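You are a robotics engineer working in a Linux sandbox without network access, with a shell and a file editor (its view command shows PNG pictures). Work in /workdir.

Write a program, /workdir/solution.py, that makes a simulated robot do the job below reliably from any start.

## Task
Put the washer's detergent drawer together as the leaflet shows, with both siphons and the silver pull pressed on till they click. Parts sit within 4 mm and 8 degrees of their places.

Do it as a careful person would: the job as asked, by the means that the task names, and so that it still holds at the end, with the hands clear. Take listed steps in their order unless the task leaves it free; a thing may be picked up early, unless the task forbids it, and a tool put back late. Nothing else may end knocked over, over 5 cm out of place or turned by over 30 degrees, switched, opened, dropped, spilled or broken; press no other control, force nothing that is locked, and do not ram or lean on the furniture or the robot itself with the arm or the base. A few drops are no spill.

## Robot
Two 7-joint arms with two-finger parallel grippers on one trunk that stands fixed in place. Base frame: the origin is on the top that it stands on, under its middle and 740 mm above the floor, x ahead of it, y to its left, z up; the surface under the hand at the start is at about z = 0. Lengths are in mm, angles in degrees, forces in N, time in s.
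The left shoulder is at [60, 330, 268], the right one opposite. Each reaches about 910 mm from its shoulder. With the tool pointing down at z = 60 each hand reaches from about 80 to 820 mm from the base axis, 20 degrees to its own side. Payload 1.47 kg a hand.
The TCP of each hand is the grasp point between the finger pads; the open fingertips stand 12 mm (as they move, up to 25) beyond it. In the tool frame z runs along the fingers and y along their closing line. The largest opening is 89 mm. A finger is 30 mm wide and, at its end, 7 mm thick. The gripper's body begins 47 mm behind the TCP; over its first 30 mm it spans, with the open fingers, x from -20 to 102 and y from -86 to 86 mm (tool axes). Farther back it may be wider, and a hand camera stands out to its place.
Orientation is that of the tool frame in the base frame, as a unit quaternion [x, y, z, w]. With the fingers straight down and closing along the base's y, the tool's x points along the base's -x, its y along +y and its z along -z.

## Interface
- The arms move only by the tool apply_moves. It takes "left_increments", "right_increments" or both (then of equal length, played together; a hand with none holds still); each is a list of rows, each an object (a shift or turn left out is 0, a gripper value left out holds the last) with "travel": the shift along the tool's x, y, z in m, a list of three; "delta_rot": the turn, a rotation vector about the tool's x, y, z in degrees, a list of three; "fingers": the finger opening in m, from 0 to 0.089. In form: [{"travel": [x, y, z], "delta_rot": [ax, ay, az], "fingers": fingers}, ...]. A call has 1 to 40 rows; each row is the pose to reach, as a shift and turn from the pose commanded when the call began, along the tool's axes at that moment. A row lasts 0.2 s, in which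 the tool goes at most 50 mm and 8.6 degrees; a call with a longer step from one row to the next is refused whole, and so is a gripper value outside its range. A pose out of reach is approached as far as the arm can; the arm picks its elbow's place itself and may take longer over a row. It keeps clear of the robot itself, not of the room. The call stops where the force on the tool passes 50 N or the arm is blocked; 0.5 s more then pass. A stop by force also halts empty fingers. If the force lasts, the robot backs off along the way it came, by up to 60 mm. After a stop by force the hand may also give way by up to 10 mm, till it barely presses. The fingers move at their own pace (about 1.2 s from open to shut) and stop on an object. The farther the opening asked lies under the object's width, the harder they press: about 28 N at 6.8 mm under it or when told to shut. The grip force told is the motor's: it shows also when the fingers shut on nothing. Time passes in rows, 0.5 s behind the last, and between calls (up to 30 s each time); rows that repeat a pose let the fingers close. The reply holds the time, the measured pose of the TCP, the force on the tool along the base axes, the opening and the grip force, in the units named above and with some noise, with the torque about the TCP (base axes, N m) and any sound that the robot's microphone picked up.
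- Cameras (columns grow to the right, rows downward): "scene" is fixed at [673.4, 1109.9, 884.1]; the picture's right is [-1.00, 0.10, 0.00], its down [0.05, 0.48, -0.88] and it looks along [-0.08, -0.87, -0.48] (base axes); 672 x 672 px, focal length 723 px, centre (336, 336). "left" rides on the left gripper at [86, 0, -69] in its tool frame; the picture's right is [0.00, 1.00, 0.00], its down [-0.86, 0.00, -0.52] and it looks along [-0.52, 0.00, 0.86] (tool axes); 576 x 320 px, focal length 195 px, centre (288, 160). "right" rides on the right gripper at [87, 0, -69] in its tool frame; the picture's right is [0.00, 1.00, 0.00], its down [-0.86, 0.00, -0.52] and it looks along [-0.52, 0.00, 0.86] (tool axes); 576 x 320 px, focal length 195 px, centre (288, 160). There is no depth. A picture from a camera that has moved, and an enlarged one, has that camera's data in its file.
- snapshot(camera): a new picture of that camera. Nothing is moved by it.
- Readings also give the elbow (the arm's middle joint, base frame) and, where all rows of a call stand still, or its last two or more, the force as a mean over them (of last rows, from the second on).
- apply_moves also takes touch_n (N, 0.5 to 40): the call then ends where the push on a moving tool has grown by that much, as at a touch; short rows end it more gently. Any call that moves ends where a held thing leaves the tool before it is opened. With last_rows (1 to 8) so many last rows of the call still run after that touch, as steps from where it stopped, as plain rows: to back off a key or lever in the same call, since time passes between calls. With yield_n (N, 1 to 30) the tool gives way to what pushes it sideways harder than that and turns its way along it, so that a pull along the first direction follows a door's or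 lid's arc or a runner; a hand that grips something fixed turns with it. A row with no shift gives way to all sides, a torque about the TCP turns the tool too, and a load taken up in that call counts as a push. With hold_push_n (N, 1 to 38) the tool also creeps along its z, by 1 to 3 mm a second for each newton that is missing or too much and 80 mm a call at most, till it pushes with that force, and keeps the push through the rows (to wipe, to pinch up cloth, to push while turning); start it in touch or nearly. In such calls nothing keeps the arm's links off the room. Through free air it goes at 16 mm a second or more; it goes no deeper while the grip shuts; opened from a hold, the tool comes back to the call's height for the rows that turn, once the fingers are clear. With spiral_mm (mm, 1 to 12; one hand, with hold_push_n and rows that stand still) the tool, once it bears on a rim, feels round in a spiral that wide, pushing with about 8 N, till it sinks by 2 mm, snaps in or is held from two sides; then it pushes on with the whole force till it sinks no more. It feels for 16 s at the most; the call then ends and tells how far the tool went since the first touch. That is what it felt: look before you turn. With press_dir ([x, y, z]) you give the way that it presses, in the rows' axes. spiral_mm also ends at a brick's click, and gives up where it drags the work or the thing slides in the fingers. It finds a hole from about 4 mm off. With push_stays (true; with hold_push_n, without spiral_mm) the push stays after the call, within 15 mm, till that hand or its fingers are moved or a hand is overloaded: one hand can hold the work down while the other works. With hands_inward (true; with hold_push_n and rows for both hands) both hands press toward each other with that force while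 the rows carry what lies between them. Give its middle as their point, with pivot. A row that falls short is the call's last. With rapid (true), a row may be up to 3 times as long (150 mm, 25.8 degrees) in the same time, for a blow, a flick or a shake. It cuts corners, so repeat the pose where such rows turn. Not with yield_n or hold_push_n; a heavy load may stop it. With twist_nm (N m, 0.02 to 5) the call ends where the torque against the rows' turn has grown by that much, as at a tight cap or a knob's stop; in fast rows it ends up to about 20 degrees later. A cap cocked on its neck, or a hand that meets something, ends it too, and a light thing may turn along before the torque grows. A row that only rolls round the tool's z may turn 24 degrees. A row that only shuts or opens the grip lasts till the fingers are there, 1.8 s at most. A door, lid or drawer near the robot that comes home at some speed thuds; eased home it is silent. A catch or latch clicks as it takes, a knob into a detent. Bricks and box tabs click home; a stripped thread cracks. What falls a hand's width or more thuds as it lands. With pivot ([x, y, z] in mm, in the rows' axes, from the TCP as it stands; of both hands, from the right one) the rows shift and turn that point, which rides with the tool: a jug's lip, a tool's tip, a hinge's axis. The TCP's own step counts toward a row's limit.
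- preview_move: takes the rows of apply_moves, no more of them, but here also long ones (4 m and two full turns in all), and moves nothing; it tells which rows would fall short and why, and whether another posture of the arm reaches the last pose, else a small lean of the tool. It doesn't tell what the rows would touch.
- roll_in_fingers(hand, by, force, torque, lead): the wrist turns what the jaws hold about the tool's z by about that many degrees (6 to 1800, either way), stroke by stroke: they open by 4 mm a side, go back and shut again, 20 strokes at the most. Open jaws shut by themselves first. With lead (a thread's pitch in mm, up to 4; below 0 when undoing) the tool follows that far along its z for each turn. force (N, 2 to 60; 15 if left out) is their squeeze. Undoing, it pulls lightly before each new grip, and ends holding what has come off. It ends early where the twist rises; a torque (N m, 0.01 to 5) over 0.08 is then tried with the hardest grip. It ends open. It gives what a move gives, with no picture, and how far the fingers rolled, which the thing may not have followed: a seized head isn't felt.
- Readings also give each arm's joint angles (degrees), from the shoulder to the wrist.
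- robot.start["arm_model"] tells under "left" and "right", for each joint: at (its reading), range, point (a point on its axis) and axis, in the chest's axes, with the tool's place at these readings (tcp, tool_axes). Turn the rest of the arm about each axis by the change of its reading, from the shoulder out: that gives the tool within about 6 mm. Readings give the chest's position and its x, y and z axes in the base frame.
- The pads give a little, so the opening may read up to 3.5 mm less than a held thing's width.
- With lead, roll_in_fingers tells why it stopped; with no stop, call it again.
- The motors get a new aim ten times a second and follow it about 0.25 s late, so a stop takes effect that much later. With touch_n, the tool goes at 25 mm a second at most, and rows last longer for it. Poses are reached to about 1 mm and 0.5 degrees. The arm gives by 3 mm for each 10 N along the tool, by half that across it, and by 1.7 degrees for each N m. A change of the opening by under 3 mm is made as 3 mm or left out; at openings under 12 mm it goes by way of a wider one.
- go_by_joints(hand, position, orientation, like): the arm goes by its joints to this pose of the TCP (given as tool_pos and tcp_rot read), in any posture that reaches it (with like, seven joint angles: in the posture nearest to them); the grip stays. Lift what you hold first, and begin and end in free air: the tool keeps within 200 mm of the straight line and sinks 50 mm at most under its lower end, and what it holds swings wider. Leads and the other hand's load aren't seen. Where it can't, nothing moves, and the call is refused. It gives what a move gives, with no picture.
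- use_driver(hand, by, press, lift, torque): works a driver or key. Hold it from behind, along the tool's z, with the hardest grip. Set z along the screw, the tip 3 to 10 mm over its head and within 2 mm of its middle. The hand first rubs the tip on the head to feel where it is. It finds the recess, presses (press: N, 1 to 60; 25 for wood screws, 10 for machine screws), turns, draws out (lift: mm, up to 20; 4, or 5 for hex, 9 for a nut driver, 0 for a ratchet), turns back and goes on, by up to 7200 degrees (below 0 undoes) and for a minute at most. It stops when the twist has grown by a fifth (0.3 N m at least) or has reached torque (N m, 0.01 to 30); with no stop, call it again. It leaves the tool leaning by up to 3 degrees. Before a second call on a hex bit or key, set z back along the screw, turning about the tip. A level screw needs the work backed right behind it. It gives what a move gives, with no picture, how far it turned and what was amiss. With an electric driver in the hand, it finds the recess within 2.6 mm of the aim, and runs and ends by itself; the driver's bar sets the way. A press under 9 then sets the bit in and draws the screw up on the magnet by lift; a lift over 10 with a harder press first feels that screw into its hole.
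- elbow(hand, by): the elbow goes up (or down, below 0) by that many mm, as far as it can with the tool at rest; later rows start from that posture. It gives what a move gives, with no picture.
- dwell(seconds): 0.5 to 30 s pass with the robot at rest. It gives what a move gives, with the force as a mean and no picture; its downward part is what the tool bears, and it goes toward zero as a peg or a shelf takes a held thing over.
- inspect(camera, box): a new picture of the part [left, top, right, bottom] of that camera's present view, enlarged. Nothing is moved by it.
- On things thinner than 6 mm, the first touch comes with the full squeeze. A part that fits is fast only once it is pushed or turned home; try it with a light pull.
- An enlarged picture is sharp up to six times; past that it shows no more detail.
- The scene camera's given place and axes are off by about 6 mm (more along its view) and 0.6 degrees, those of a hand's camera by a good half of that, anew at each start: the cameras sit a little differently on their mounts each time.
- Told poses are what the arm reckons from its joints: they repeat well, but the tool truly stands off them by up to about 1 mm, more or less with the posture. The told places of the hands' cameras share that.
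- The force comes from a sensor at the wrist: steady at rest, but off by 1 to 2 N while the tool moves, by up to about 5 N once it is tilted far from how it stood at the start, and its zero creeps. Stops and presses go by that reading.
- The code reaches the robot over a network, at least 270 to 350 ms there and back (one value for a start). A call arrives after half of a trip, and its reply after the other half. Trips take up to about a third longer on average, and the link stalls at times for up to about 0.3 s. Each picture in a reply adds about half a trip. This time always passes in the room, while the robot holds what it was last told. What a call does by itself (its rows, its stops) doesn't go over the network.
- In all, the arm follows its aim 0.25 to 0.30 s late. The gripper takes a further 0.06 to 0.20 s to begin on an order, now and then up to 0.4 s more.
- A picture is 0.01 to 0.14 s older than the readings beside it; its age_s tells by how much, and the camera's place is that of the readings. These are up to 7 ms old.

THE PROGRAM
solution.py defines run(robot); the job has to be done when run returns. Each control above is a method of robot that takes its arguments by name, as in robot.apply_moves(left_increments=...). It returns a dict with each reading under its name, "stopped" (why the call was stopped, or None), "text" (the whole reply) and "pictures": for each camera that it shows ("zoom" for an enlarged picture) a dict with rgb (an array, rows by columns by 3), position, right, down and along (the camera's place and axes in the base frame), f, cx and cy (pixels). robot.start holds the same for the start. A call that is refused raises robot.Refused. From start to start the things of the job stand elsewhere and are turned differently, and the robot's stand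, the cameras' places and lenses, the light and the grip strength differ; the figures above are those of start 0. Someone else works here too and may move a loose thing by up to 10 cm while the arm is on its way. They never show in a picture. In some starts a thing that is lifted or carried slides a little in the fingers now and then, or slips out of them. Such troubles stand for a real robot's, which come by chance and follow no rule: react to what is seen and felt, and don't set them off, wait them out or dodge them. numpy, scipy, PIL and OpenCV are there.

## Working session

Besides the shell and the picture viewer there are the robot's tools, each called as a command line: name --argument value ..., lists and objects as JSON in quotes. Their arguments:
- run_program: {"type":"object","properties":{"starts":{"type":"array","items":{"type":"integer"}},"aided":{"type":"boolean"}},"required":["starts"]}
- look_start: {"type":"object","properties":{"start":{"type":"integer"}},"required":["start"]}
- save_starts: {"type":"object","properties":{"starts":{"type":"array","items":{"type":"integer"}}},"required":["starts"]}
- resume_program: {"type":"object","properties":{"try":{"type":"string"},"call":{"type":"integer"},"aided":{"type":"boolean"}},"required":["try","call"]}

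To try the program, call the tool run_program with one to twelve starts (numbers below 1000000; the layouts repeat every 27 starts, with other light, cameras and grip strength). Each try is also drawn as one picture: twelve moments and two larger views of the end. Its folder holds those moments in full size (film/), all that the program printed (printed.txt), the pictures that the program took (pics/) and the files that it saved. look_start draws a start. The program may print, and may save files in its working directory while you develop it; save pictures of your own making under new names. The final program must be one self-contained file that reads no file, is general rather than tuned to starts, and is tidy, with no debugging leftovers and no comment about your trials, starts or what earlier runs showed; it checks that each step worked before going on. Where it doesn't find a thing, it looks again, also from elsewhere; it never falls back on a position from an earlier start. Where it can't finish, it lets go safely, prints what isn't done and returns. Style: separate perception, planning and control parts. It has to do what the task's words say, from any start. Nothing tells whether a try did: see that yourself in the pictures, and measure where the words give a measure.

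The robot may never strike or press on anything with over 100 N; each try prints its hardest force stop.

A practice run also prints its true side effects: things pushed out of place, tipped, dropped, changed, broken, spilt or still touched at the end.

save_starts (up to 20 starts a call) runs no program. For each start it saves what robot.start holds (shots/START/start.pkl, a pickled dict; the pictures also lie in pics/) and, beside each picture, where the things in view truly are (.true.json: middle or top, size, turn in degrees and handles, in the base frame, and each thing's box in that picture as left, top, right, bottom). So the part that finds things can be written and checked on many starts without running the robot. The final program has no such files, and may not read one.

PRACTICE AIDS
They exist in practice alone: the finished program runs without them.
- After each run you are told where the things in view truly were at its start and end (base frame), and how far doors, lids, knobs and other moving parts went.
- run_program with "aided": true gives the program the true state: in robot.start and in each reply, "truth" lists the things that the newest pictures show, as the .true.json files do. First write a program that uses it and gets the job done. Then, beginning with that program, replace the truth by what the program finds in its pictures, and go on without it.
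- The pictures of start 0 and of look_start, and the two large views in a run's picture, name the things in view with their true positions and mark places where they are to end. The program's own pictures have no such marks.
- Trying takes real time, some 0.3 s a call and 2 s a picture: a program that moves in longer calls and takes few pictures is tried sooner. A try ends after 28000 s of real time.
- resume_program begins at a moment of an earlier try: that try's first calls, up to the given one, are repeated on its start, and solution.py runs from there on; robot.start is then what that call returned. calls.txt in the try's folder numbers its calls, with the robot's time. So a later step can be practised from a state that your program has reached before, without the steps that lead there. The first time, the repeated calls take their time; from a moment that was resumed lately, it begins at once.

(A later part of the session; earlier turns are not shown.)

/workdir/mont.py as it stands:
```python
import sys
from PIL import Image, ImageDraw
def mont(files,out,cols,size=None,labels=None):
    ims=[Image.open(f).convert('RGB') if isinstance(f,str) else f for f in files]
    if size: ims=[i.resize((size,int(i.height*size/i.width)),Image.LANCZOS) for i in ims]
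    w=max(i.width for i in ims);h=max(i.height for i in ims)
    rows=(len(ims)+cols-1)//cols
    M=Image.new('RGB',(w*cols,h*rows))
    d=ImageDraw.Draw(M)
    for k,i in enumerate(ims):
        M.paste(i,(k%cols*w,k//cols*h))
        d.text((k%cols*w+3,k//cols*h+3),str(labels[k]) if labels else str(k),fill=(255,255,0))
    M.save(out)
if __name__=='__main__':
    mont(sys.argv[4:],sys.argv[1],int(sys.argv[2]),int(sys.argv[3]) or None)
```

```bash
cd /workdir && cat src/hand.py src/look.py src/scene.py
```

```text
# ======================================================================================================================
# Control
# ======================================================================================================================
class Setback(Exception):
    """A step didn't work out."""


class Hand:
    """One arm with its gripper and camera."""

    def __init__(self, robot, name):
        self.robot, self.name = robot, name
        self.arm = Arm(robot.start["arm_model"][name], np.array(robot.start["chest position"]))
        self.mount, self.white = np.eye(4), np.float32([0.02, -0.07])
        self.other = self.part = self.grip = None
        self.snaps = 0
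        self._note(robot.start)
        self.home = self.joints
        self.lens = View(robot.start["pictures"][name], self)

    def _note(self, reply):
        self.tool = pose(reply[f"{self.name}_tool_pos"], Rotation.from_quat(reply[f"{self.name}_tcp_rot"]).as_matrix())
        self.joints = np.array(reply[f"{self.name}_joint angles"])
        self.width = reply[f"{self.name}_width"]
        self.force = np.array(reply[f"{self.name}_wrist_force"])
        self.snaps += any(sound in str(reply.get("heard")) for sound in ("snap", "click"))
        if self.part:
            self.part.pose = self.tool @ inverse(self.grip.hold)
        return reply

    def bear(self, part, grip):
        """Notes what the fingers hold, and how."""
        self.part, self.grip = part, grip
        part.held, part.pose = True, self.tool @ inverse(grip.hold)

    def forget_load(self):
        if self.part:
            self.part.held, self.part, self.grip = False, None, None

    def pinches(self, width):
        """Whether the shut fingers stand as far apart as something of this width keeps them."""
        return max(width - 4.5, 1.2) < self.width < width + 1.5

    def skin(self, opening=None):
        """Points on the hand and its load, in the tool frame; of empty fingers also at another opening."""
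        if self.part:
            return loaded_skin(self.part, self.grip)
        return np.vstack([hand_skin(round(width)) for width in {self.width, opening or self.width}])

    def picture(self, target=None, radius=None):
        """A picture of all that the camera sees, or one enlarged to a radius around a target."""
        lens = self.lens
        if target is not None:
            target = apply(lens.tool @ inverse(self.tool), target)
            half = np.clip(radius / lens.grain(target) / lens.size[1], 1 / 12, 1 / 2) * lens.size
            middle = np.clip(lens.project(target), half, lens.size - half)
        if target is None or half[1] > 0.45 * lens.size[1]:
            reply = self.robot.snapshot(camera=self.name)
        else:
            reply = self.robot.inspect(camera=self.name, box=np.r_[middle - half, middle + half].round().astype(int).tolist())
        return View(next(iter(reply["pictures"].values())), self)

    def run(self, twists, opening=None, **options):
        """Plays rows, each a shift and turn from the present pose, along the base's axes."""
        rows = []
        for twist in twists:
            travel, spin = np.reshape(twist, (2, 3)) @ self.tool[:3, :3]
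            rows.append({"travel": (travel / 1000).tolist(), "delta_rot": spin.tolist()})
            if opening is not None:
                rows[-1]["fingers"] = float(np.clip(opening, 0, FULL_OPENING)) / 1000
        return self._note(self.robot.apply_moves(**{f"{self.name}_increments": rows}, **options))

    def slide(self, goal, step=20.0, **options):
        """Goes to a pose in a straight line, by rows of about this length; tells why it was stopped, if it was."""
        twist = twist_between(self.tool, goal)
        count = int(np.clip(np.ceil(max(np.linalg.norm(twist[:3]) / step, np.linalg.norm(twist[3:]) / 5)), 1, 40))
        return self.run([twist * (k + 1) / count for k in range(count)], **options)["stopped"]

    def rise(self, by, step=15.0, **options):
        return self.slide(shifted(self.tool, by * Z), step, **options)

    def settle(self, goal, spots, tolerance):
        """Comes down on a pose till the spots that ride with the tool are right; tiny moves alone would stick."""
        for _ in range(6):
            miss = apply(goal, spots) - apply(self.tool, spots)
            if np.abs(miss * (1, 1, 0.3)).max() < tolerance:
                break
            twist = twist_between(self.tool, goal)
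            if np.linalg.norm(twist[:3]) > 25 or np.linalg.norm(twist[3:]) > 6:
                reason = self.slide(shifted(goal, 8 * Z), 5, touch_n=6)
            else:
                reason = self.run([twist + np.r_[0, 0, height, 0, 0, 0] for height in (8, 8, 5, 2, 0)], touch_n=10)["stopped"]
            if reason:
                raise Setback(f"the approach was {reason}")
        log("settled", _, np.abs(miss).max(axis=0))  # dev

    def set_fingers(self, opening):
        self.run([np.zeros(6)] * 2, opening)

    def swing(self, posture, splits=3):
        """Goes to a posture by the joints; a leg of the way that is refused is made in halves."""
        for stop in self.arm.stops(self.joints, posture):
            tool = self.arm.forward(stop)[0]
            try:
                reply = self.robot.go_by_joints(hand=self.name, position=tool[:3, 3].tolist(), like=stop.tolist(),
                                                orientation=Rotation.from_matrix(tool[:3, :3]).as_quat().tolist())
            except self.robot.Refused as refusal:
                log("refused", refusal, self.joints, stop)  # dev
                if not splits:
                    raise Setback("the arm finds no way there") from refusal
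                self.swing((self.joints + stop) / 2, splits - 1)
                self.swing(stop, splits - 1)
                continue
            if self._note(reply)["stopped"]:
                raise Setback(f"the swing was {reply['stopped']}")
            if np.abs(self.joints - stop).max() > 15: log("off posture", self.joints, stop)  # dev


class Arms:
    """Moves the hands through free air, one at a time."""

    def __init__(self, robot, scene):
        self.scene = scene
        self.hands = left, right = Hand(robot, "left"), Hand(robot, "right")
        left.other, right.other = right, left

    def loaded(self):
        return next((hand for hand in self.hands if hand.part), None)

    def nearest(self, point):
        return min(self.hands, key=lambda hand: np.linalg.norm(hand.arm.shoulder - point))

    def reach(self, hand, parked=True):
        """Where a hand can go once the other is parked, or with the other where it is now."""
        return Reach(hand, Terrain(self.scene.known()), hand.other.home if parked else hand.other.joints)

    def reaches(self, first, part):
        """Where either hand can go for a part."""
        terrain = Terrain(self.scene.known(part))
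        return [Reach(hand, terrain, hand.other.home) for hand in (first, first.other)]

    def clear_the_way(self):
        """Lifts both hands over everything and takes them to their sides, from where they overlook the table."""
        for hand in self.hands:
            hand.rise(max(0, 350 - hand.tool[2, 3]), 40, opening=NARROW)
        for hand in self.hands:
            self.choose_home(hand)
        for hand in self.hands:
            hand.swing(hand.home)

    def choose_home(self, hand):
        """Finds where to park a hand: as far out as its shoulder is free to turn."""
        reach, side, options = self.reach(hand), np.sign(hand.arm.shoulder[1]), []
        for y in range(480, 200, -40):
            tool = pose((320, side * y, 360), tool_down(-side * 115))
            posture, cost = reach.posture(tool)
            if posture is not None:
                options.append((cost - y / 120 + 20 * (not reach.route(tool, posture, hand.skin())), posture))
        hand.home = min(options, key=lambda option: option[0], default=(0, hand.home))[1]

    def park(self, hand):
        if np.abs(hand.joints - hand.home).max() > 15:
            reach = self.reach(hand, parked=False)
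            if not reach.route(hand.arm.forward(hand.home)[0], hand.home, hand.skin()):
                self.choose_home(hand)
            self._travel(reach, hand.arm.forward(hand.home)[0], hand.home, hand.skin())

    def go_over(self, reach, tool, posture, opening=None):
        """Takes a hand over the things to a pose, or to above it; empty fingers take on the opening there."""
        hand = reach.hand
        self.park(hand.other)
        self._travel(reach, tool, posture, hand.skin(opening))
        if opening is not None and not hand.part and abs(opening - hand.width) > 2:
            hand.set_fingers(opening)
        if hand.tool[2, 3] > tool[2, 3] + 110:
            hand.slide(shifted(tool, 90 * Z))

    def go(self, reach, tool, posture, opening=None):
        self.go_over(reach, tool, posture, opening)
        if reach.hand.tool[2, 3] > tool[2, 3] + 3 and reach.hand.slide(tool, 5, touch_n=6):
            raise Setback("something is in the way")

    def go_beside(self, hand, berth):
        """Takes an empty hand to a berth in the air beside the other, which stays where it is."""
        self._travel(self.reach(hand, parked=False), berth.tool, berth.posture, hand.skin(berth.opening))
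        if reason := hand.slide(berth.tool, 5, opening=berth.opening, touch_n=8):
            raise Setback(f"the approach was {reason}")

    @staticmethod
    def _travel(reach, tool, posture, skin):
        hand = reach.hand
        for _ in range(4):
            route = reach.route(tool, posture, skin)
            if route and route[0][2, 3] < hand.tool[2, 3] + 3:
                for stop in route[1]:
                    hand.swing(stop)
                return
            if reason := hand.slide(shifted(route[0], Z) if route else shifted(hand.tool, 40 * Z), 20):
                raise Setback(f"the lift was {reason}")
        raise Setback("the arm finds no way there")


class Lookout:
    """Takes the cameras where they show the things, and keeps the scene up to date."""

    def __init__(self, arms, scene):
        self.arms, self.scene = arms, scene

    def overview(self, aside=0):
        """Pictures of the whole table from high above."""
        views = []
        for hand, side in zip(self.arms.hands, (1, -1)):
            reach = self.arms.reach(hand)
            for x, y, z, pitch in ((430, 150, 480, -12), (620, 130, 450, -15), (630, 380, 440, -30)):
                tool = pose((x - aside, side * (y + aside), z), tool_down(180, pitch) @ CAMERA[:3, :3]) @ inverse(CAMERA)
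                if self._go_to_any(reach, [(tool, reach.posture(tool)[0])]):
                    views.append(hand.picture())
        return views

    def _go_to_any(self, reach, stations):
        """Takes the hand to the first of the stations that it gets to."""
        for tool, posture in itertools.islice(stations, 3):
            if posture is not None and reach.route(tool, posture, reach.hand.skin(NARROW)):
                self.arms.go(reach, tool, posture, NARROW)
                return True
        return False

    def circle(self, hand, thing, distance, count, variety=-0.1):
        """Takes a hand round a thing, and yields at each place from which its camera shows it."""
        reach, others, earlier = self.arms.reach(hand), self.scene.known(thing), []
        top = apply(thing.pose, thing.shape.skin)
        top = top[top[:, 2] >= np.median(top[:, 2])][::max(1, len(top) // 60)]

        def hiding(eye):
            hidden = [t.shape.pierced(apply(inverse(t.pose), eye), apply(inverse(t.pose), top + 2 * Z)) for t in others]
            return np.any(hidden, axis=0).mean() > 0.35

        for _ in range(count):
            if self._go_to_any(reach, plan_view(reach, thing.middle, distance, earlier, hand.skin(NARROW), hiding, variety)):
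                earlier.append(hand.tool @ CAMERA)
                yield

    def around(self, thing, distance, count=3):
        """Wide pictures of a thing from several sides."""
        hand = self.arms.nearest(thing.middle)
        return [hand.picture() for _ in self.circle(hand, thing, distance, count)]

    def find(self, thing, views, centre=TABLE_MIDDLE, radius=550, enough=0.3):
        """Searches pictures for a thing and notes it if they bear it out well enough."""
        floors = (4, 40) if isinstance(thing, Part) and radius < 200 else (4,) if isinstance(thing, Part) else (0,)
        hints = [] if thing.pose is None else [thing.pose]
        at, share = search(thing, views, centre, radius, self.scene.known(thing), floors, hints) if views else (None, 0)
        log("find", thing.name, radius, share, [round(r[0], 2) for r in DEBUG[:4]], truth(thing, at))  # dev
        if share > enough:
            self.scene.put(thing, at)
        return share

    def calibrate(self, hand):
        """Learns from the shell how the hand's camera sits and what white looks like in it."""
        shell = self.scene.shell
        for distance in (260, 290, 240):
            wide, close = [], []
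            for _ in self.circle(hand, shell, distance, 4, 0.3):
                wide.append(hand.picture())
                if np.linalg.norm(wide[-1].camera[:3, 3] - shell.middle) > 300:
                    close.append(hand.picture(shell.middle, shell.shape.radius))
            at = fit(shell.shape, shell.pose, wide + close, FLAT, (6, 6, 4, 4, 2.5, 2.5, 1.5, 1, 0.7, 0.5, 0.4), hands=[hand])
            shares = [support(shell.shape, at, [view])[0] for view in wide]
            log("calibrate", hand.name, shares, twist_between(np.eye(4), hand.mount), truth(shell, at))  # dev
            if len(wide) > 2 and min(shares) > 0.32 and np.mean(shares) > 0.4:
                self.scene.put(shell, at)
                whites = [view.chroma()[view.silhouette(shell.shape.solids, at, 0) & view.clear] for view in wide]
                hand.white = np.median(np.vstack(whites), axis=0)
                return wide
            hand.mount = np.eye(4)
            self.find(shell, self.around(shell, 330, 2), shell.middle, 200)
        raise Setback(f"the {hand.name} camera doesn't show the shell well")

    def survey(self):
        """Finds everything on the table."""
        scene, overview = self.scene, []
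        for aside in (0, 70):
            overview += self.overview(aside)
            shares = {thing: self.find(thing, overview, enough=0.15) for thing in (*scene.boards, scene.shell, scene.leaflet)}
            if min(shares.values()) > 0.3:
                break
        for thing in shares:
            if thing.pose is None:
                raise Setback(f"the {thing.name} isn't to be seen")
        for hand in self.arms.hands:
            self.arms.choose_home(hand)
        views = []
        for hand in reversed(self.arms.hands):
            views += self.calibrate(hand)
            for board in scene.boards:
                if hand is self.arms.nearest(board.middle):
                    views += self.around(board, 270)
        self._tell_boards_apart(views)
        self.find(scene.leaflet, overview, scene.leaflet.middle, 30)
        self.recheck(views, (*scene.boards, scene.leaflet))
        plainest_first = sorted(scene.parts, key=lambda part: (part.colour in COLOURLESS, part.colour != "white"))
        doubtful = [part for part in plainest_first
                    if self.find(part, views, part.board.middle, 240) < 0.5 and self.find(part, views, *self.workplace()) < 0.55]
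        for part in doubtful:
            self.locate(part)

    def workplace(self):
        """The places around which a part is most likely to lie, and how far around them."""
        return [thing.middle for thing in (*self.scene.boards, self.scene.shell)], 280

    def _tell_boards_apart(self, views):
        boards, others = self.scene.boards, self.scene.known(*self.scene.boards)
        places = [board.middle for board in boards]
        ways = [[search(board, views, place, 40, others, (0,)) for board, place in zip(boards, order)]
                for order in (places, places[::-1])]
        log("boards", [[share for _, share in way] for way in ways])  # dev
        for board, (at, _) in zip(boards, max(ways, key=lambda way: sum(share for _, share in way))):
            board.pose = at

    def locate(self, thing):
        """Looks closely at a thing; where it isn't, looks around that place and then farther and farther."""
        scene, loose, last, wide = self.scene, isinstance(thing, Part), thing.pose, []
        for attempt in range(4):
            if attempt == 1 and wide:
                self.find(thing, wide + self.around(thing, 280, 2), thing.middle, 170)
            elif attempt or last is None:
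                views = [view for place in (*scene.boards, scene.shell) for view in self.around(place, 220 + 40 * attempt)]
                if loose and attempt < 3:
                    self.find(thing, views, *self.workplace())
                else:
                    self.find(thing, views + (self.overview() if attempt > 2 else []))
            if thing.pose is not None:
                hand = self.arms.nearest(thing.middle)
                if self.examine(hand, thing, attempt):
                    return [hand.picture(), hand.other.picture()]
                scene.put(thing, last)
                wide = [hand.picture()]
        raise Setback(f"the {thing.name} isn't to be seen")

    def examine(self, hand, thing, failures):
        """Whether enlarged pictures from several sides show a thing near where it is thought to be."""
        stations = self.circle(hand, thing, max(190, 2.2 * thing.shape.radius), 6)
        close = [hand.picture(thing.middle, thing.shape.radius + 24) for _ in itertools.islice(stations, 3)]
        if not isinstance(thing, Part):
            return self.find(thing, close, thing.middle, 130) > 0.42
        if self.find(thing, close, thing.middle, 38) < (0.6 if failures == 0 or thing.colour == "dark" else 0.52):
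            return False
        while thing.mark and (thing.tried or thing.mark == "hooks" or thing.pose[2, 2] < 0.9):
            thing.pose, sure = right_way_round(thing, thing.pose, close, self.scene.known(thing))
            more = [] if sure else [hand.picture(thing.middle, thing.shape.radius + 8) for _ in itertools.islice(stations, 1)]
            if not more:
                break
            close += more
        return True

    def recheck(self, views, things):
        """Follows those of the things that the pictures no longer show in their places."""
        for thing in things:
            share, count = support(thing.shape, thing.pose, views, self.scene.known(thing), 1.5)
            log("recheck" if count <= 40 or share >= 0.33 else "MOVED", thing.name, share, count, truth(thing, thing.pose))  # dev
            if count > 40 and share < 0.33:
                if isinstance(thing, Part):
                    self.find(thing, views, thing.middle, 130, 0.55)
                else:
                    self.locate(thing)

    def glance(self, hand, part, play):
        """A part's pose as one picture from where the hand is corrects it, or None if it isn't there."""
        at, share = refit(part.shape, part.pose, hand.picture(part.middle, part.shape.radius + 10), play, self.scene.known(part))
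        log("glance", part.name, share, twist_between(part.pose, at), truth(part, at))  # dev
        return at if share > 0.42 else None

    def confirm(self, hand, part):
        """Makes sure that a part still lies under the hand that has come for it, unless it is hidden from there."""
        view, others = hand.picture(part.middle, part.shape.radius + 8), self.scene.known(part)
        log("in view", support(part.shape, part.pose, [view], others)[1])  # dev
        if support(part.shape, part.pose, [view], others)[1] > 15:
            at, share = refit(part.shape, part.pose, view, (1.2, 1.2, 0.7, 0.7, 0.7, 1), others)
            log("confirm", part.name, share, twist_between(part.pose, at), truth(part, at))  # dev
            if share < 0.42:
                raise Setback("it is no longer there")
            part.pose = at

    def offered(self, taker, part):
        """The pose of the part that the other hand holds out."""
        view = taker.picture(part.middle, part.shape.radius + 8)
        at, share = fit_offered(part, view, taker.other.tool, self.scene.known())
        log("offered", part.name, share, twist_between(part.pose, at), truth(part, at))  # dev
        if share < 0.42:
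            raise Setback("the other hand doesn't see it")
        return at

    def follow(self, hand, base, target):
        """Corrects the pose of the shell, and of a base that is fitted to it, by one picture; tells if they are there."""
        shell, view = self.scene.shell, hand.picture(target, 105)
        steps = (shell, (3, 3, 0.4, 0.1, 0.1, 0.7), 6, 0.35), (base, (1, 1, 0.4, 0.1, 0.1, 0.5), 2, 0.3)
        for thing, play, reach, enough in steps[:1 + (base is not shell)]:
            at, share = refit(thing.shape, thing.pose, view, play, self.scene.known(thing), reach=reach)
            log("follow", thing.name, share, twist_between(thing.pose, at), truth(thing, at))  # dev
            if share < enough:
                return False
            self.scene.put(thing, at)
        return True

    def held(self, hand):
        """Where the tool is in the frame of the part that it holds."""
        part, grip = hand.part, hand.grip
        hold, share = fit_held(part, hand.picture(part.middle, part.shape.radius + 4), grip.hold, self.scene.known())
        log("held", share, hand.width, twist_between(inverse(grip.hold) @ pose(part.shape.middle), inverse(hold) @ pose(part.shape.middle)), truth(part, hand.tool @ inverse(hold)))  # dev
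        if not hand.pinches(grip.width):
            raise Setback("it is no longer in the fingers")
        distance, by = gap(hold, grip.hold)
        if share > 0.3 and (distance > 2 or by > 4):
            hand.bear(part, replace(grip, hold=hold))
        return hold if share > 0.3 else grip.hold


class Scene:
    """What is known of where the things are."""

    def __init__(self):
        self.shell, (self.leaflet, *self.boards), self.parts = drawer()

    def known(self, *but):
        """The things that have been found and aren't in a hand."""
        things = self.leaflet, *self.boards, self.shell, *(part for part in self.parts if not part.held)
        return [thing for thing in things if thing.pose is not None and thing not in but]

    def put(self, thing, at):
        """Notes a thing's pose; what is fitted to it goes along, and so does what lies on a board that was moved."""
        moved = thing in self.boards and thing.pose is not None and gap(thing.pose, at)[0] > 15
        for part in (part for part in self.known() if part in self.parts):
            local = moved and apply(inverse(thing.pose), part.middle)
            if (part.fitted and part.base is thing) or (moved and (np.abs(local) < thing.shape.high)[:2].all()):
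                self.put(part, at @ inverse(thing.pose) @ part.pose)
        thing.pose = at


def refit(shape, guess, view, play, others, axes=np.eye(3), reach=2):
    """A pose that is known to within `reach` as one more picture corrects it, and its support."""
    reaches = [r for r in (6, 6, 4, 3, 2, 2, 1.4, 1, 0.7, 0.5, 0.4) if r <= reach]
    at = fit(shape, guess, [view], play, reaches, others, axes, trust=30)
    return at, support(shape, at, [view], others, 0.4)[0]


def fit_held(part, view, hold, others):
    """How the part sits in the fingers, where it can have sunk or, if that doesn't fit, slid and swung; with its support."""
    tool = view.tool
    pads, guess, down = tool @ pose((0, 0, fingertip(10) - 6)), tool @ inverse(hold), -unit(tool[2, :3] * (1, 0, 1))
    sinkings = [(pose(by * down), (1, 1, 1, 0.7, 1.2, 0.7), by / 150) for by in (0, 3, 6, 9)]
    slidings = [(pose((x, 0, z), turn(Y, swing)), (3, 1, 3, 0.7, 5, 0.7), 0.12 + np.linalg.norm([x, z, swing / 2]) / 200)
                for x, z, swing in itertools.product((0, -4, 4, -9, 9), (0, -4, 4, 9), (0, -10, 10))]
    results = []
    for changes in (sinkings, slidings):
        for change, play, doubt in changes:
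            at, share = refit(part.shape, pads @ change @ inverse(pads) @ guess, view, play, others, tool[:3, :3])
            results.append((share - doubt, inverse(at) @ tool, share))
        _, hold, share = max(results, key=lambda result: result[0])
        if share > 0.55:
            break
    return hold, share


def fit_offered(part, view, tool, others):
    """The pose of a part that another tool holds, in whose fingers it may have slid; with its support."""
    results = []
    for slide in itertools.product((0, -4, 4, -8, 8), (0,), (0, -4, 4, -8, 8)):
        at, share = refit(part.shape, shifted(part.pose, tool[:3, :3] @ slide), view, (2.5, 2.5, 2.5, 1.5, 1.5, 1.5), others)
        results.append((share - np.linalg.norm(slide) / 80, at, share))
    return max(results, key=lambda result: result[0])[1:]


def _in_sight(view, points, others):
    seen = view.shows(points)
    for other in others:
        seen &= ~other.shape.pierced(apply(inverse(other.pose), view.camera[:3, 3]), apply(inverse(other.pose), points))
    return seen


def _ribs(flap, at, view, others):
    """How plainly three ribs show near a flap's top."""
    heights, face = np.arange(42.5, 51.5, 0.25), 2.2 * np.sign(apply(inverse(at), view.camera[:3, 3])[1])
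    points = apply(at, [(x, face, z) for z in heights for x in range(-9, 10, 3)])
    tones = _sample(view.tones, view.project(points).reshape(len(heights), -1, 2)).mean(axis=(1, 2))
    waves = (np.gradient(tones) * np.exp(2j * np.pi * heights / 3)).reshape(3, -1).sum(axis=1)
    return 12 * max((waves * np.exp(-1j * np.angle(waves.sum()))).real.min(), 0) * _in_sight(view, points, others).all()


def _rim(cup, at, view, others):
    """How much brighter than its inside the cup's rim shows, beyond what the rounded edges of its bottom do."""
    around = turn(Z, np.arange(0, 360, 10)[:, None]) @ X
    square = around / np.abs(around).max(axis=1, keepdims=True)
    rim, inside = (apply(at, square * (29 - inset, 23.5 - inset, 0) + cup.high[2] * Z) for inset in (0, 4))
    seen = _in_sight(view, rim, others) & (unit(view.camera[:3, 3] - rim) @ at[:3, 2] > 0.3)
    rim, inside = _sample(view.tones, view.project(np.stack([rim, inside]))).mean(axis=2)
    return 5 * ((rim - inside - 0.22) * seen).mean()


def _hooks(panel, at, view, others):
    """How many more of the panel's edges the picture bears out than it would by chance."""
    share, count = support(panel, at, [view], others)
    return (share - 0.3) * count / 15


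def right_way_round(part, at, views, others):
    """Of the poses that share a part's outline, the one that shows its mark best; and whether that is beyond doubt."""
    plainness, pivot, axis, spins = {"ribs": (_ribs, part.shape.middle, Y, [180]), "hooks": (_hooks, -7 * Y, Z, [180]),
                                     "rim": (_rim, part.shape.middle, X, [90, 180, 270])}[part.mark]
    guesses = [at @ pose(pivot, turn(axis, spin)) @ pose(-pivot) for spin in spins]
    ways = [at] + [fit(part.shape, guess, views, LOOSE, (1, 0.7, 0.5), others) for guess in guesses]
    scores = np.array([sum(plainness(part.shape, way, view, others) for view in views) + 0.3 * way[2, 2] for way in ways])
    log("mark", part.name, scores)  # dev
    return ways[scores.argmax()], (scores > scores.max() - 1).sum() == 1
```

```bash
cd /workdir && ls runs | tail -30; awk -F'[][ ]' '$2>=235 && $2<=330' runs/024_start47/log.txt | grep -v recheck | cut -c1-220 | head -90; cat runs/024_start47/printed.txt | head -20
```

```text
022_start21
022_start22
022_start23
022_start26
022_start31
022_start35
022_start47
022_start51
023_start101
023_start28
023_start30
023_start37
023_start40
023_start47
023_start51
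023_start52
023_start54
023_start56
023_start74
023_start78
024_start28
024_start30
024_start40
024_start47
024_start51
024_start52
024_start54
024_start74
024_start78
tmp
[240 v82 533s] find release catch 38 0.81 [2.62 2.62 2.62 2.62] |T d=[ 0.5 -0.1 0.3] tilt 94/94 dyaw 0.0
[242 v84 533s] plan right PASS cost 20.0 grip 7.5 w21 pick tilt 17 open 37 c1.9 skims False
[246 v85 560s] in view 95.00
[246 v85 560s] confirm release catch 0.83 [-0.18 -0.03 -0.41 0.15 -0.15 0.37] |T d=[ 0.4 0. -0.1] tilt 94/94 dyaw 0.4
[246 v85 560s] settled 0 [0.18 0.17 0.44]
[247 v85 563s] down [-0.29 0.07 0.07 -0.08 -0.11 -0.29]
[248 v85 565s] shut 21.10 [-0.1 -0.3 -0.2]
[250 v86 567s] held 0.80 21.10 [-0.26 -0.62 0.28 0.13 0.06 -0.19] |T d=[ 0.1 0.7 -0.3] tilt 94/94 dyaw -0.1
[250 v86 567s] meeting [ 446.78 -158.32 132.68] [-0.15 0.71 -0.69] [-0.15 -0.71 -0.69] 16 7.50 10.55
[253 v87 574s] held 0.87 21.10 [-0.18 0.65 0.46 0.21 -0.4 -0.33] |T d=[ 0.7 1.5 -1.4] tilt 49/49 dyaw -0.4
[257 v88 585s] offered release catch 0.82 [-0.98 -0.75 0.45 0.86 0.61 -0.61] |T d=[ 0. -0.5 -0.8] tilt 49/49 dyaw -0.8
[259 v88 590s] over [-0.47 0.11 0.38 0.25 -0.16 -0.24] [ 0.6 -2.2 0.5]
[260 v88 593s] shut 15.90 [ 0.9 -2.2 0.7]
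[263 v89 598s] held 0.76 15.90 [-0.32 0.22 0.03 0.82 0.12 -0.08] |T d=[-0.2 -0.5 0. ] tilt 48/49 dyaw -0.6
[268 v89 608s] PRINT The release catch: the arm finds no way there.
[276 v92 620s] find shell 130 0.68 [2.36 2.36 1.33 1.33] |T d=[ 0.9 0.3 -0. ] tilt 0/0 dyaw -0.1
[279 v95 620s] held 0.76 15.90 [-0.36 1.21 0.27 0.47 0.1 -0.04] |T d=[ 1. 0. -0.1] tilt 7/7 dyaw 0.4
[284 v95 632s] PRINT The release catch: the arm finds no way there.
[291 v98 642s] find shell 130 0.68 [2.36 2.36 1.32 1.26] |T d=[ 1.1 0.4 -0. ] tilt 0/0 dyaw -0.1
[294 v101 642s] held 0.77 15.90 [-0.27 0.64 0.51 0.47 -0.22 -0.14] |T d=[ 0.5 -0.3 0.5] tilt 8/7 dyaw 0.2
[299 v101 654s] PRINT The release catch: the arm finds no way there.
[306 v104 664s] find shell 130 0.69 [2.38 2.38 1.34 1.29] |T d=[ 1.1 0.3 -0. ] tilt 0/0 dyaw -0.1
[309 v107 664s] held 0.73 15.90 [-0.53 0.44 -0.15 0.48 0.58 -0.13] |T d=[ 0.3 -0.1 0.1] tilt 7/7 dyaw 0.2
[314 v108 679s] held 0.80 15.90 [-0.36 0.54 -0.08 0.28 0.62 -0.13] |T d=[-0.3 -0.2 0.5] tilt 1/1 dyaw -0.2
[316 v108 685s] settled 2 [0.08 0.08 0.01]
[317 v108 689s] set down [-0.16 0.12 -0.4 0.06 0.23 0.2 ] [ 0.4 -0.2 -0.2]
[329 v111 713s] find release catch 38 0.78 [2.55 2.55 2.55 2.55] |T d=[ 1.5 0.5 -0.7] tilt 0/0 dyaw -1.2
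[232] The release catch: the lift was stopped in row 6 (right hand): the held thing left the tool; the commanded pose is now the measured one.
[268] The release catch: the arm finds no way there.
[284] The release catch: the arm finds no way there.
[299] The release catch: the arm finds no way there.
[663] The drawer is put together.
[663] TRUE worst 2.3 mm silver pull, 2 deg; off: [] real 1784s
```

```bash
cd /workdir && cat dev_tail.py; cat t47.py
```

```text
# ---- development harness (never part of the final program)
import pickle, time, traceback, copy, os
np.set_printoptions(precision=2, suppress=True, linewidth=220)
DEV = dict(calls=0, truth={}, time=0, views=[], t0=time.time())
TN = {'shell': 'detergent drawer shell', 'leaflet': 'detergent drawer leaflet', 'front panel': 'drawer front panel', 'silver pull': 'silver drawer pull'}
def _fmt(a):
    if isinstance(a, (float, np.floating)): return f'{a:.2f}'
    if isinstance(a, list): return '[' + ' '.join(_fmt(x) for x in a) + ']'
    return ' '.join(str(a).split())
_print = print
def log(*a):
    with open('log.txt', 'a') as f: _print(f"[{DEV['calls']} v{len(DEV['views']) - 1} {DEV['time']:.0f}s]", *map(_fmt, a), file=f)
def print(*a):
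    log('PRINT', *a); DEV['prints'] = DEV.get('prints', 0) + 1
    if DROPS and not any(w in str(a[0]) for w in ('LOST', 'TRUE', 'Traceback', 'Stopped', 'together')): return
    _print(f"[{DEV['calls']}]", *[str(x)[:600 if 'Traceback' not in str(x) else 3000][-700:] for x in a])
def verdict():
    T = DEV['truth']; s = T.get('detergent drawer shell')
    if not s: return
    sc = Scene(); R = turn(Z, s['yaw']); sc.shell.pose = pose(s['centre'] - R @ sc.shell.shape.middle, R); out = []
    for p in sc.parts:
        p.pose = p.base.pose @ pose(p.seat); t = T.get(TN.get(p.name, p.name))
        if t:
            d = np.linalg.norm(p.middle - t['centre']); y = abs((t['yaw'] - s['yaw'] + 180 / p.twins) % (360 / p.twins) - 180 / p.twins) * (p.twins < 3)
            out.append((d, max(y, t['tilt']), p.name))
    print('TRUE worst', f"{max(out)[0]:.1f} mm {max(out)[2]}, {max(o[1] for o in out):.0f} deg; off:", [o[2] for o in out if o[0] > 3.5 or o[1] > 7], f'real {time.time() - DEV["t0"]:.0f}s')
def truth(t, at):
    tr = DEV['truth'].get(TN.get(t.name, t.name))
    if not tr or at is None: return ''
    d = apply(at, t.shape.middle) - tr['centre']
    return f"|T d={np.round(d, 1)} tilt {angle(at[:3, 2], Z):.0f}/{tr['tilt']:.0f} dyaw {(yaw_of(at) - tr['yaw'] + 180 / t.twins) % (360 / t.twins) - 180 / t.twins:.1f}"
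def describe(tr):
    g, a, b = tr.grip, tr.taking, tr.leaving
    if not b: return f"{tr.reach.hand.name} PASS cost {tr.cost:.1f} grip {g.cost:.1f} w{g.width:.0f} pick tilt {angle(a.tool[:3, 2], -Z):.0f} open {a.opening} c{a.cost:.1f} skims {g.skims}"
    return (f"{tr.reach.hand.name} to seat cost {tr.cost:.1f} grip {g.cost:.1f} w{g.width:.0f} pick tilt {angle(a.tool[:3, 2], -Z):.0f} camup {a.tool[2, 0] > 0} open {a.opening} c{a.cost:.1f}"
            f" | place tilt {angle(b.tool[:3, 2], -Z):.0f} open {b.opening} drop {b.drop} c{b.cost:.1f}")
class Spy:
    def __init__(s, robot): s._r = robot; s.start = robot.start; s.Refused = robot.Refused; s._see(robot.start)
    def _see(s, r):
        DEV['time'] = r.get('time', DEV['time'])
        for t in r.get('truth') or []: 
            o = DEV['truth'].get(t['name']); DEV['truth'][t['name']] = t
            if o and ('leaflet' in t['name'] or 'board' in t['name'] or 'shell' in t['name']) and np.linalg.norm(np.subtract(o['centre'], t['centre'])) > 3.5: log('SHIFT', t['name'], o['centre'], t['centre'])
    def __getattr__(s, name):
        def call(**k):
            r = getattr(s._r, name)(**k); s._see(r); DEV['calls'] += 1
            if r.get('stopped') and ('touch_n' not in k or 'changed by as much' not in r['stopped']) and 'spiral_mm' not in k: log('STOPPED', name, r['stopped'])
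            tr = DEV['truth'].get('detergent drawer leaflet')
            if tr and 'job' in DEV and 'left_joint angles' in r:
                lf = DEV['job'].scene.leaflet; R = turn(Z, tr['yaw']); inv = inverse(pose(tr['centre'] - R @ lf.shape.middle, R))
                for h in DEV['job'].arms.hands:
                    q = np.array(r[h.name + '_joint angles']); d = lf.shape.distance(apply(inv, h.arm.housing(q))).min()
                    if d < DEV.get('near', 15) - 1: DEV['near'] = d; log('NEAR LEAFLET', name, h.name, d, q)
            for key in r:
                if ('sound' in key or 'heard' in key) and r[key]: log('SOUND', key, r[key])
            return r
        return call
_view_init = View.__init__
def _logged_init(s, picture, hand):
    _view_init(s, picture, hand)
    z = {k: v for k, v in picture.items() if k != 'rgb'}
    z.update(png=cv2.imencode('.png', picture['rgb'])[1], hand=hand.name, tool=hand.tool, width=hand.width, mount=hand.mount, white=hand.white, call=DEV['calls'], truth=dict(DEV['truth']),
             poses={t.name: t.pose for t in DEV['job'].scene.known() + [p for p in DEV['job'].scene.parts if p.held]} if 'job' in DEV else {})
    s.index = len(DEV['views']); DEV['views'].append(z)
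View.__init__ = _logged_init
def checkpoint(job, tag):
    state = dict(calls=DEV['calls'], things={t.name: (t.pose, getattr(t, 'fitted', False)) for t in job.scene.known()}, start=DEV['start'],
                 hands={h.name: (h.mount, h.white, h.home, h.tool, h.joints, h.width) for h in job.arms.hands})
    pickle.dump(state, open(f'state_{DEV["calls"]}.pkl', 'wb')); log('CHECKPOINT', tag, f'real {time.time() - DEV["t0"]:.0f}s')
_job_init, _fit_part, _prepare, _run = Job.__init__, Job.fit_part, Job.prepare, run
def _init(s, robot): _job_init(s, robot); DEV['job'] = s
def _fit(s, part):
    if part.fitted: return
    if STOP_AT and STOP_AT in part.name: raise Setback('dev stop')
    if DROPS and part.name in DEV.setdefault('lost', []): return
    checkpoint(s, part.name)
    try: _fit_part(s, part)
    except Setback:
        if not DROPS: raise
        DEV['lost'].append(part.name); print('LOST', part.name, DEV['truth'].get(TN.get(part.name, part.name), {}).get('centre'))
        if s.arms.loaded(): s.withdraw()
def _resume(s):
    st = DEV['state']
    for t in (s.scene.leaflet, *s.scene.boards, s.scene.shell, *s.scene.parts):
        if t.name in st['things']: t.pose, t.fitted = st['things'][t.name]; t.clicked = t.fitted and t.clicks
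    for h in s.arms.hands: h.mount, h.white, h.home, h.tool, h.joints, h.width = st['hands'][h.name]
    DEV['calls'] = st['calls']
Job.__init__, Job.fit_part = _init, _fit
_swing, _settle = Hand.swing, Hand.settle
def _due(h, *phases):
    if not DROPS or not h.part or h.part.name in DEV.setdefault('dropped', set()) or not any(d in h.part.name for d in DROPS.split(',')): return False
    return DEV.setdefault('phase', {}).setdefault(h.part.name, DEV['rng'].choice(['lift', 'swing', 'swing', 'swing', 'over', 'near'])) in phases
def _drop(h):
    p = h.part; DEV['dropped'].add(p.name); h.set_fingers(h.width + 12); h.rise(20); h.set_fingers(0)
    log('DROP', p.name, DEV['phase'][p.name], apply(inverse(DEV['job'].scene.shell.pose), p.middle)); raise Setback('dev drop')
def _sw(h, posture, splits=3):
    if _due(h, 'lift'): _drop(h)
    if _due(h, 'swing'): _swing(h, h.joints + DEV['rng'].uniform(0.1, 0.95) * (posture - h.joints)); _drop(h)
    _swing(h, posture, splits)
def _se(h, *a):
    if _due(h, 'over'): _drop(h)
    _settle(h, *a)
    if _due(h, 'near'): _drop(h)
Hand.swing, Hand.settle = _sw, _se
def run(robot):
    DEV['rng'] = np.random.default_rng(int(abs(robot.start['left_tool_pos'][0]) * 10) + SEED)
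    spy = Spy(robot)
    if RESUME:
        DEV['state'] = pickle.loads(__import__('base64').b64decode(RESUME)); spy.start = DEV['state']['start']; Job.prepare = _resume
    DEV['start'] = {k: v for k, v in spy.start.items() if k not in ('text', 'truth', 'pictures')}
    DEV['start']['pictures'] = {n: dict(p, rgb=np.zeros(p['rgb'].shape, bool)[..., :1].astype(np.uint8)) for n, p in spy.start['pictures'].items() if n != 'scene'}
    try: _run(spy)
    except Exception: print(traceback.format_exc())
    verdict(); log('END', f'real {time.time() - DEV["t0"]:.0f}s')
    pickle.dump((DEV['views'], DEV['truth']), open('log.pkl', 'wb'))
"""planning regression over the layouts: t47.py srcdir half [idxs]"""
import sys
exec(open('t26.py').read().split("if __name__")[0].replace("open('off.py').read()","open('off.py').read().replace('src/',sys.argv[1]+'/')"))
runs={}
for r in sorted(glob.glob('runs/01[789]_start*')+glob.glob('runs/02[1-9]_start*')):
    if len(glob.glob(r+'/state_*'))>=1: runs[int(r.split('start')[1])%27]=r[5:]
for lay in sorted(runs)[int(sys.argv[2])::2]:
    out=[]
    for idx in map(int,sys.argv[3].split(',')) if len(sys.argv)>3 else range(10):
        run=runs[lay]; f=sorted(glob.glob(f'runs/{run}/state_*.pkl'),key=lambda s:int(s.split('_')[-1][:-4]))
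        sc,A=setup(run,idx); p=sc.parts[idx]
        # pose as closely examined
        if 'L' not in globals() or L[0]!=run: L=(run,[(z['call'],z['poses']) for z in pickle.load(open(f'runs/{run}/log.pkl','rb'))[0]],open(f'runs/{run}/log.txt').read())
        import re
        m=re.search(r'CHECKPOINT '+p.name+r'.*?v(\d+) \d+s\] (plan|DRAG)',L[2],re.S)
        if m: p.pose=L[1][int(m[1])][1].get(p.name,p.pose)
        t0=time.time(); tr=plan_transfer(A.reaches(A.nearest(p.middle),p),p)
        out.append((f"{tr.reach.hand.name[0]}{'' if tr.leaving else 'P'}{tr.cost:.0f}" if tr else 'NONE')+(f'({time.time()-t0:.0f}s)' if time.time()-t0>10 else ''))
    print(f'{lay:2}',*(f'{o:9}' for o in out),flush=True)
```

```bash
cd /workdir && sed -n '262,300p' runs/024_start47/calls.txt | cut -c1-260; cat t26.py | head -40; cat off.py
```

```text
262 598.0 s apply_moves
263 598.3 s inspect
264 602.5 s go_by_joints
265 603.9 s apply_moves
266 605.4 s apply_moves
267 606.7 s apply_moves
268 608.0 s apply_moves
269 610.2 s go_by_joints
270 612.6 s go_by_joints
271 614.3 s apply_moves
272 614.7 s inspect
273 617.4 s go_by_joints
274 617.7 s inspect
275 620.5 s go_by_joints
276 620.8 s inspect
277 623.2 s snapshot
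278 623.7 s snapshot
279 624.2 s inspect
280 627.0 s go_by_joints
281 628.3 s apply_moves
282 629.6 s apply_moves
283 630.9 s apply_moves
284 632.2 s apply_moves
285 634.1 s go_by_joints
286 636.0 s go_by_joints
287 636.4 s inspect
288 639.8 s go_by_joints
289 640.2 s inspect
290 642.1 s go_by_joints
291 642.5 s inspect
292 644.9 s snapshot
293 645.4 s snapshot
294 645.9 s inspect
295 649.3 s go_by_joints
296 650.6 s apply_moves
297 651.9 s apply_moves
298 653.2 s apply_moves
299 654.5 s apply_moves
300 656.5 s go_by_joints
"""plans for random fallen poses: t26.py run part-index n where(table|shell)"""
exec(open('off.py').read())
exec(open('dev_tail.py').read().split('def describe')[1].split('class Spy')[0].join(['def describe','']))
def setup(run,idx):
    f=sorted(glob.glob(f'runs/{run}/state_*.pkl'),key=lambda s:int(s.split('_')[-1][:-4])); st=pickle.load(open(f[min(idx,len(f)-1)],'rb'))
    class R: start=st['start']
    for n,p in R.start['pictures'].items(): p['rgb']=np.zeros((320,576,3),np.uint8)
    sc=Scene(); A=Arms(R,sc)
    for t in (sc.leaflet,*sc.boards,sc.shell,*sc.parts): t.pose,t.fitted=st['things'][t.name]
    for p in sc.parts[:idx]: p.pose=p.base.pose@pose(p.seat); p.fitted=True
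    for h in A.hands: h.mount,h.white,h.home,h.tool,h.joints,h.width=st['hands'][h.name]; h.joints=h.home; h.tool=h.arm.forward(h.home)[0]
    return sc,A
if __name__=='__main__':
  rng=np.random.default_rng(int(sys.argv[4]) if len(sys.argv)>4 else 0); where=sys.argv[3]
  for idx in map(int,sys.argv[1].split(',')):
    for k in range(int(sys.argv[2])):
        run=rng.choice(['017_start0','017_start13','017_start2','017_start25','017_start20']); sc,A=setup(run,idx); p=sc.parts[idx]
        ter=Terrain(sc.known(p)); rest=p.rests[1+k%(len(p.rests)-1)] if not p.ribbed else p.rests[1]
        for _ in range(20000):
            s=rng.random(); c=p.middle*s+(1-s)*apply(sc.shell.pose,p.seat)+np.r_[rng.normal(0,45,2),0]; rot=turn(Z,rng.random()*360)@rest
            body=(p.shape.skin-p.shape.middle)@rot.T; h=ter.height(c+body); inside=(np.abs(apply(inverse(sc.shell.pose),c)[:2])<(85,115)).all()
            if h.max()-h.min()<0.6 and h.max()<10 and inside==(where=='shell'): break
        else: continue
        c[2]=h.max()-body[:,2].min(); p.pose=pose(c-rot@p.shape.middle,rot); t0=time.time()
        tr=plan_step(A.reaches(A.nearest(c),p),p,sc.boards)
        print(run[9:],p.name,f'tilt {angle(rot[:,2],Z):.0f}',c.round(),f'{time.time()-t0:.0f}s',tr and describe(tr)+f' skims {tr.grip.skims} goal tilt {angle(tr.leaving.goal.pose[:3,2],Z):.0f}',flush=True)
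import pickle,sys,os,time,glob
import numpy as np
np.set_printoptions(precision=2,suppress=True,linewidth=220)
for f in 'geom parts vision scene kin room grasp hand look job'.split():
    if os.path.exists(f'src/{f}.py'): exec(compile(open(f'src/{f}.py').read(),f'src/{f}.py','exec'))
class FakeRobot:
    def __init__(s,n): s.start=pickle.load(open(f'shots/{n}/start.pkl','rb'))
from PIL import Image, ImageDraw
from mont import mont
class FH:
    def __init__(s,n): s.name=n; s.mount=np.eye(4); s.white=np.float32([0.02,-0.07]); s.part=None; s.other=None
def load(run):
    log,truth=pickle.load(open(f'runs/{run}/log.pkl','rb')); H={n:FH(n) for n in ('left','right')}; V=[]
    for z in log:
        h=H[z['hand']]; h.tool,h.width=z['tool'],z['width']; z['rgb']=cv2.imdecode(z['png'],1)
        v=View(z,h); v.tag=z['tag']; v.truth=z.get('truth'); V.append(v)
    return H,V,truth
TN={'shell':'detergent drawer shell','leaflet':'detergent drawer leaflet','front panel':'drawer front panel','silver pull':'silver drawer pull'}
def tn(t): return TN.get(t.name,t.name)
def overlay(v,items,scale=1,mask=True):
    im=v.rgb.copy()
    if mask: im[~v.clear]=im[~v.clear]//2+np.uint8([0,0,100])
    im=cv2.resize(im,None,fx=scale,fy=scale,interpolation=cv2.INTER_CUBIC)
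    for shape,T in items:
        if T is None: continue
        P,t,o,outl,idx=shape.visible_edges(apply(inverse(T),v.camera[:3,3]))
        for u,ol in zip((v.project(apply(T,P))+.5)*scale-.5,outl):
            if abs(u).max()<5000: cv2.circle(im,tuple(int(x) for x in np.round(u*16)),12,(255,0,0) if ol else (0,255,255),-1,cv2.LINE_AA,4)
    return Image.fromarray(im)

def err(t,at,T):
    c=apply(at,t.shape.middle); tr=T[tn(t)]
    tilt=np.degrees(np.arccos(np.clip(at[2,2],-1,1)))
    dy=(yaw_of(at)-tr['yaw']+180/t.twins)%(360/t.twins)-180/t.twins
    return f"d={np.linalg.norm(c-tr['centre']):5.1f} dz={c[2]-tr['centre'][2]:4.1f} tilt {tilt:4.0f}/{tr['tilt']:3.0f} dyaw {dy:5.1f}"
def whiten(H,V,shell):
    for h in H.values():
        h.white=np.median(np.vstack([v.chroma()[v.silhouette(shell.shape.solids,shell.pose,0)&v.clear] for v in V if v.hand is h and v.tag.startswith('shell')]),axis=0)

def log(*a): print(*a)
def truth(*a): return ''
def load2(run):
    """views of a dev run, each with its own frozen hand"""
    L,T=pickle.load(open(f'runs/{run}/log.pkl','rb')); V=[]
    for z in L:
        h=FH(z['hand']); h.tool,h.width,h.mount,h.white=z['tool'],z['width'],z['mount'],z['white']; z['rgb']=cv2.imdecode(z['png'],1)
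        if z['rgb'] is None or z['rgb'].ndim<3: V.append(None); continue
        v=View(z,h); v.truth=z['truth']; v.poses=z['poses']; v.call=z['call']; V.append(v)
    return V
def scene_at(v):
    sc=Scene()
    for t in (sc.leaflet,*sc.boards,sc.shell,*sc.parts): t.pose=v.poses.get(t.name)
    return sc
def show(V,ids,cols=3,size=500,out='pics/m.png',only=None):
    ims=[]
    for i in ids:
        sc=scene_at(V[i]); ims.append(overlay(V[i],[(t.shape,t.pose) for t in sc.known() if only is None or any(o in t.name for o in only)],mask=False))
    mont(ims,out,cols,size,ids)
```

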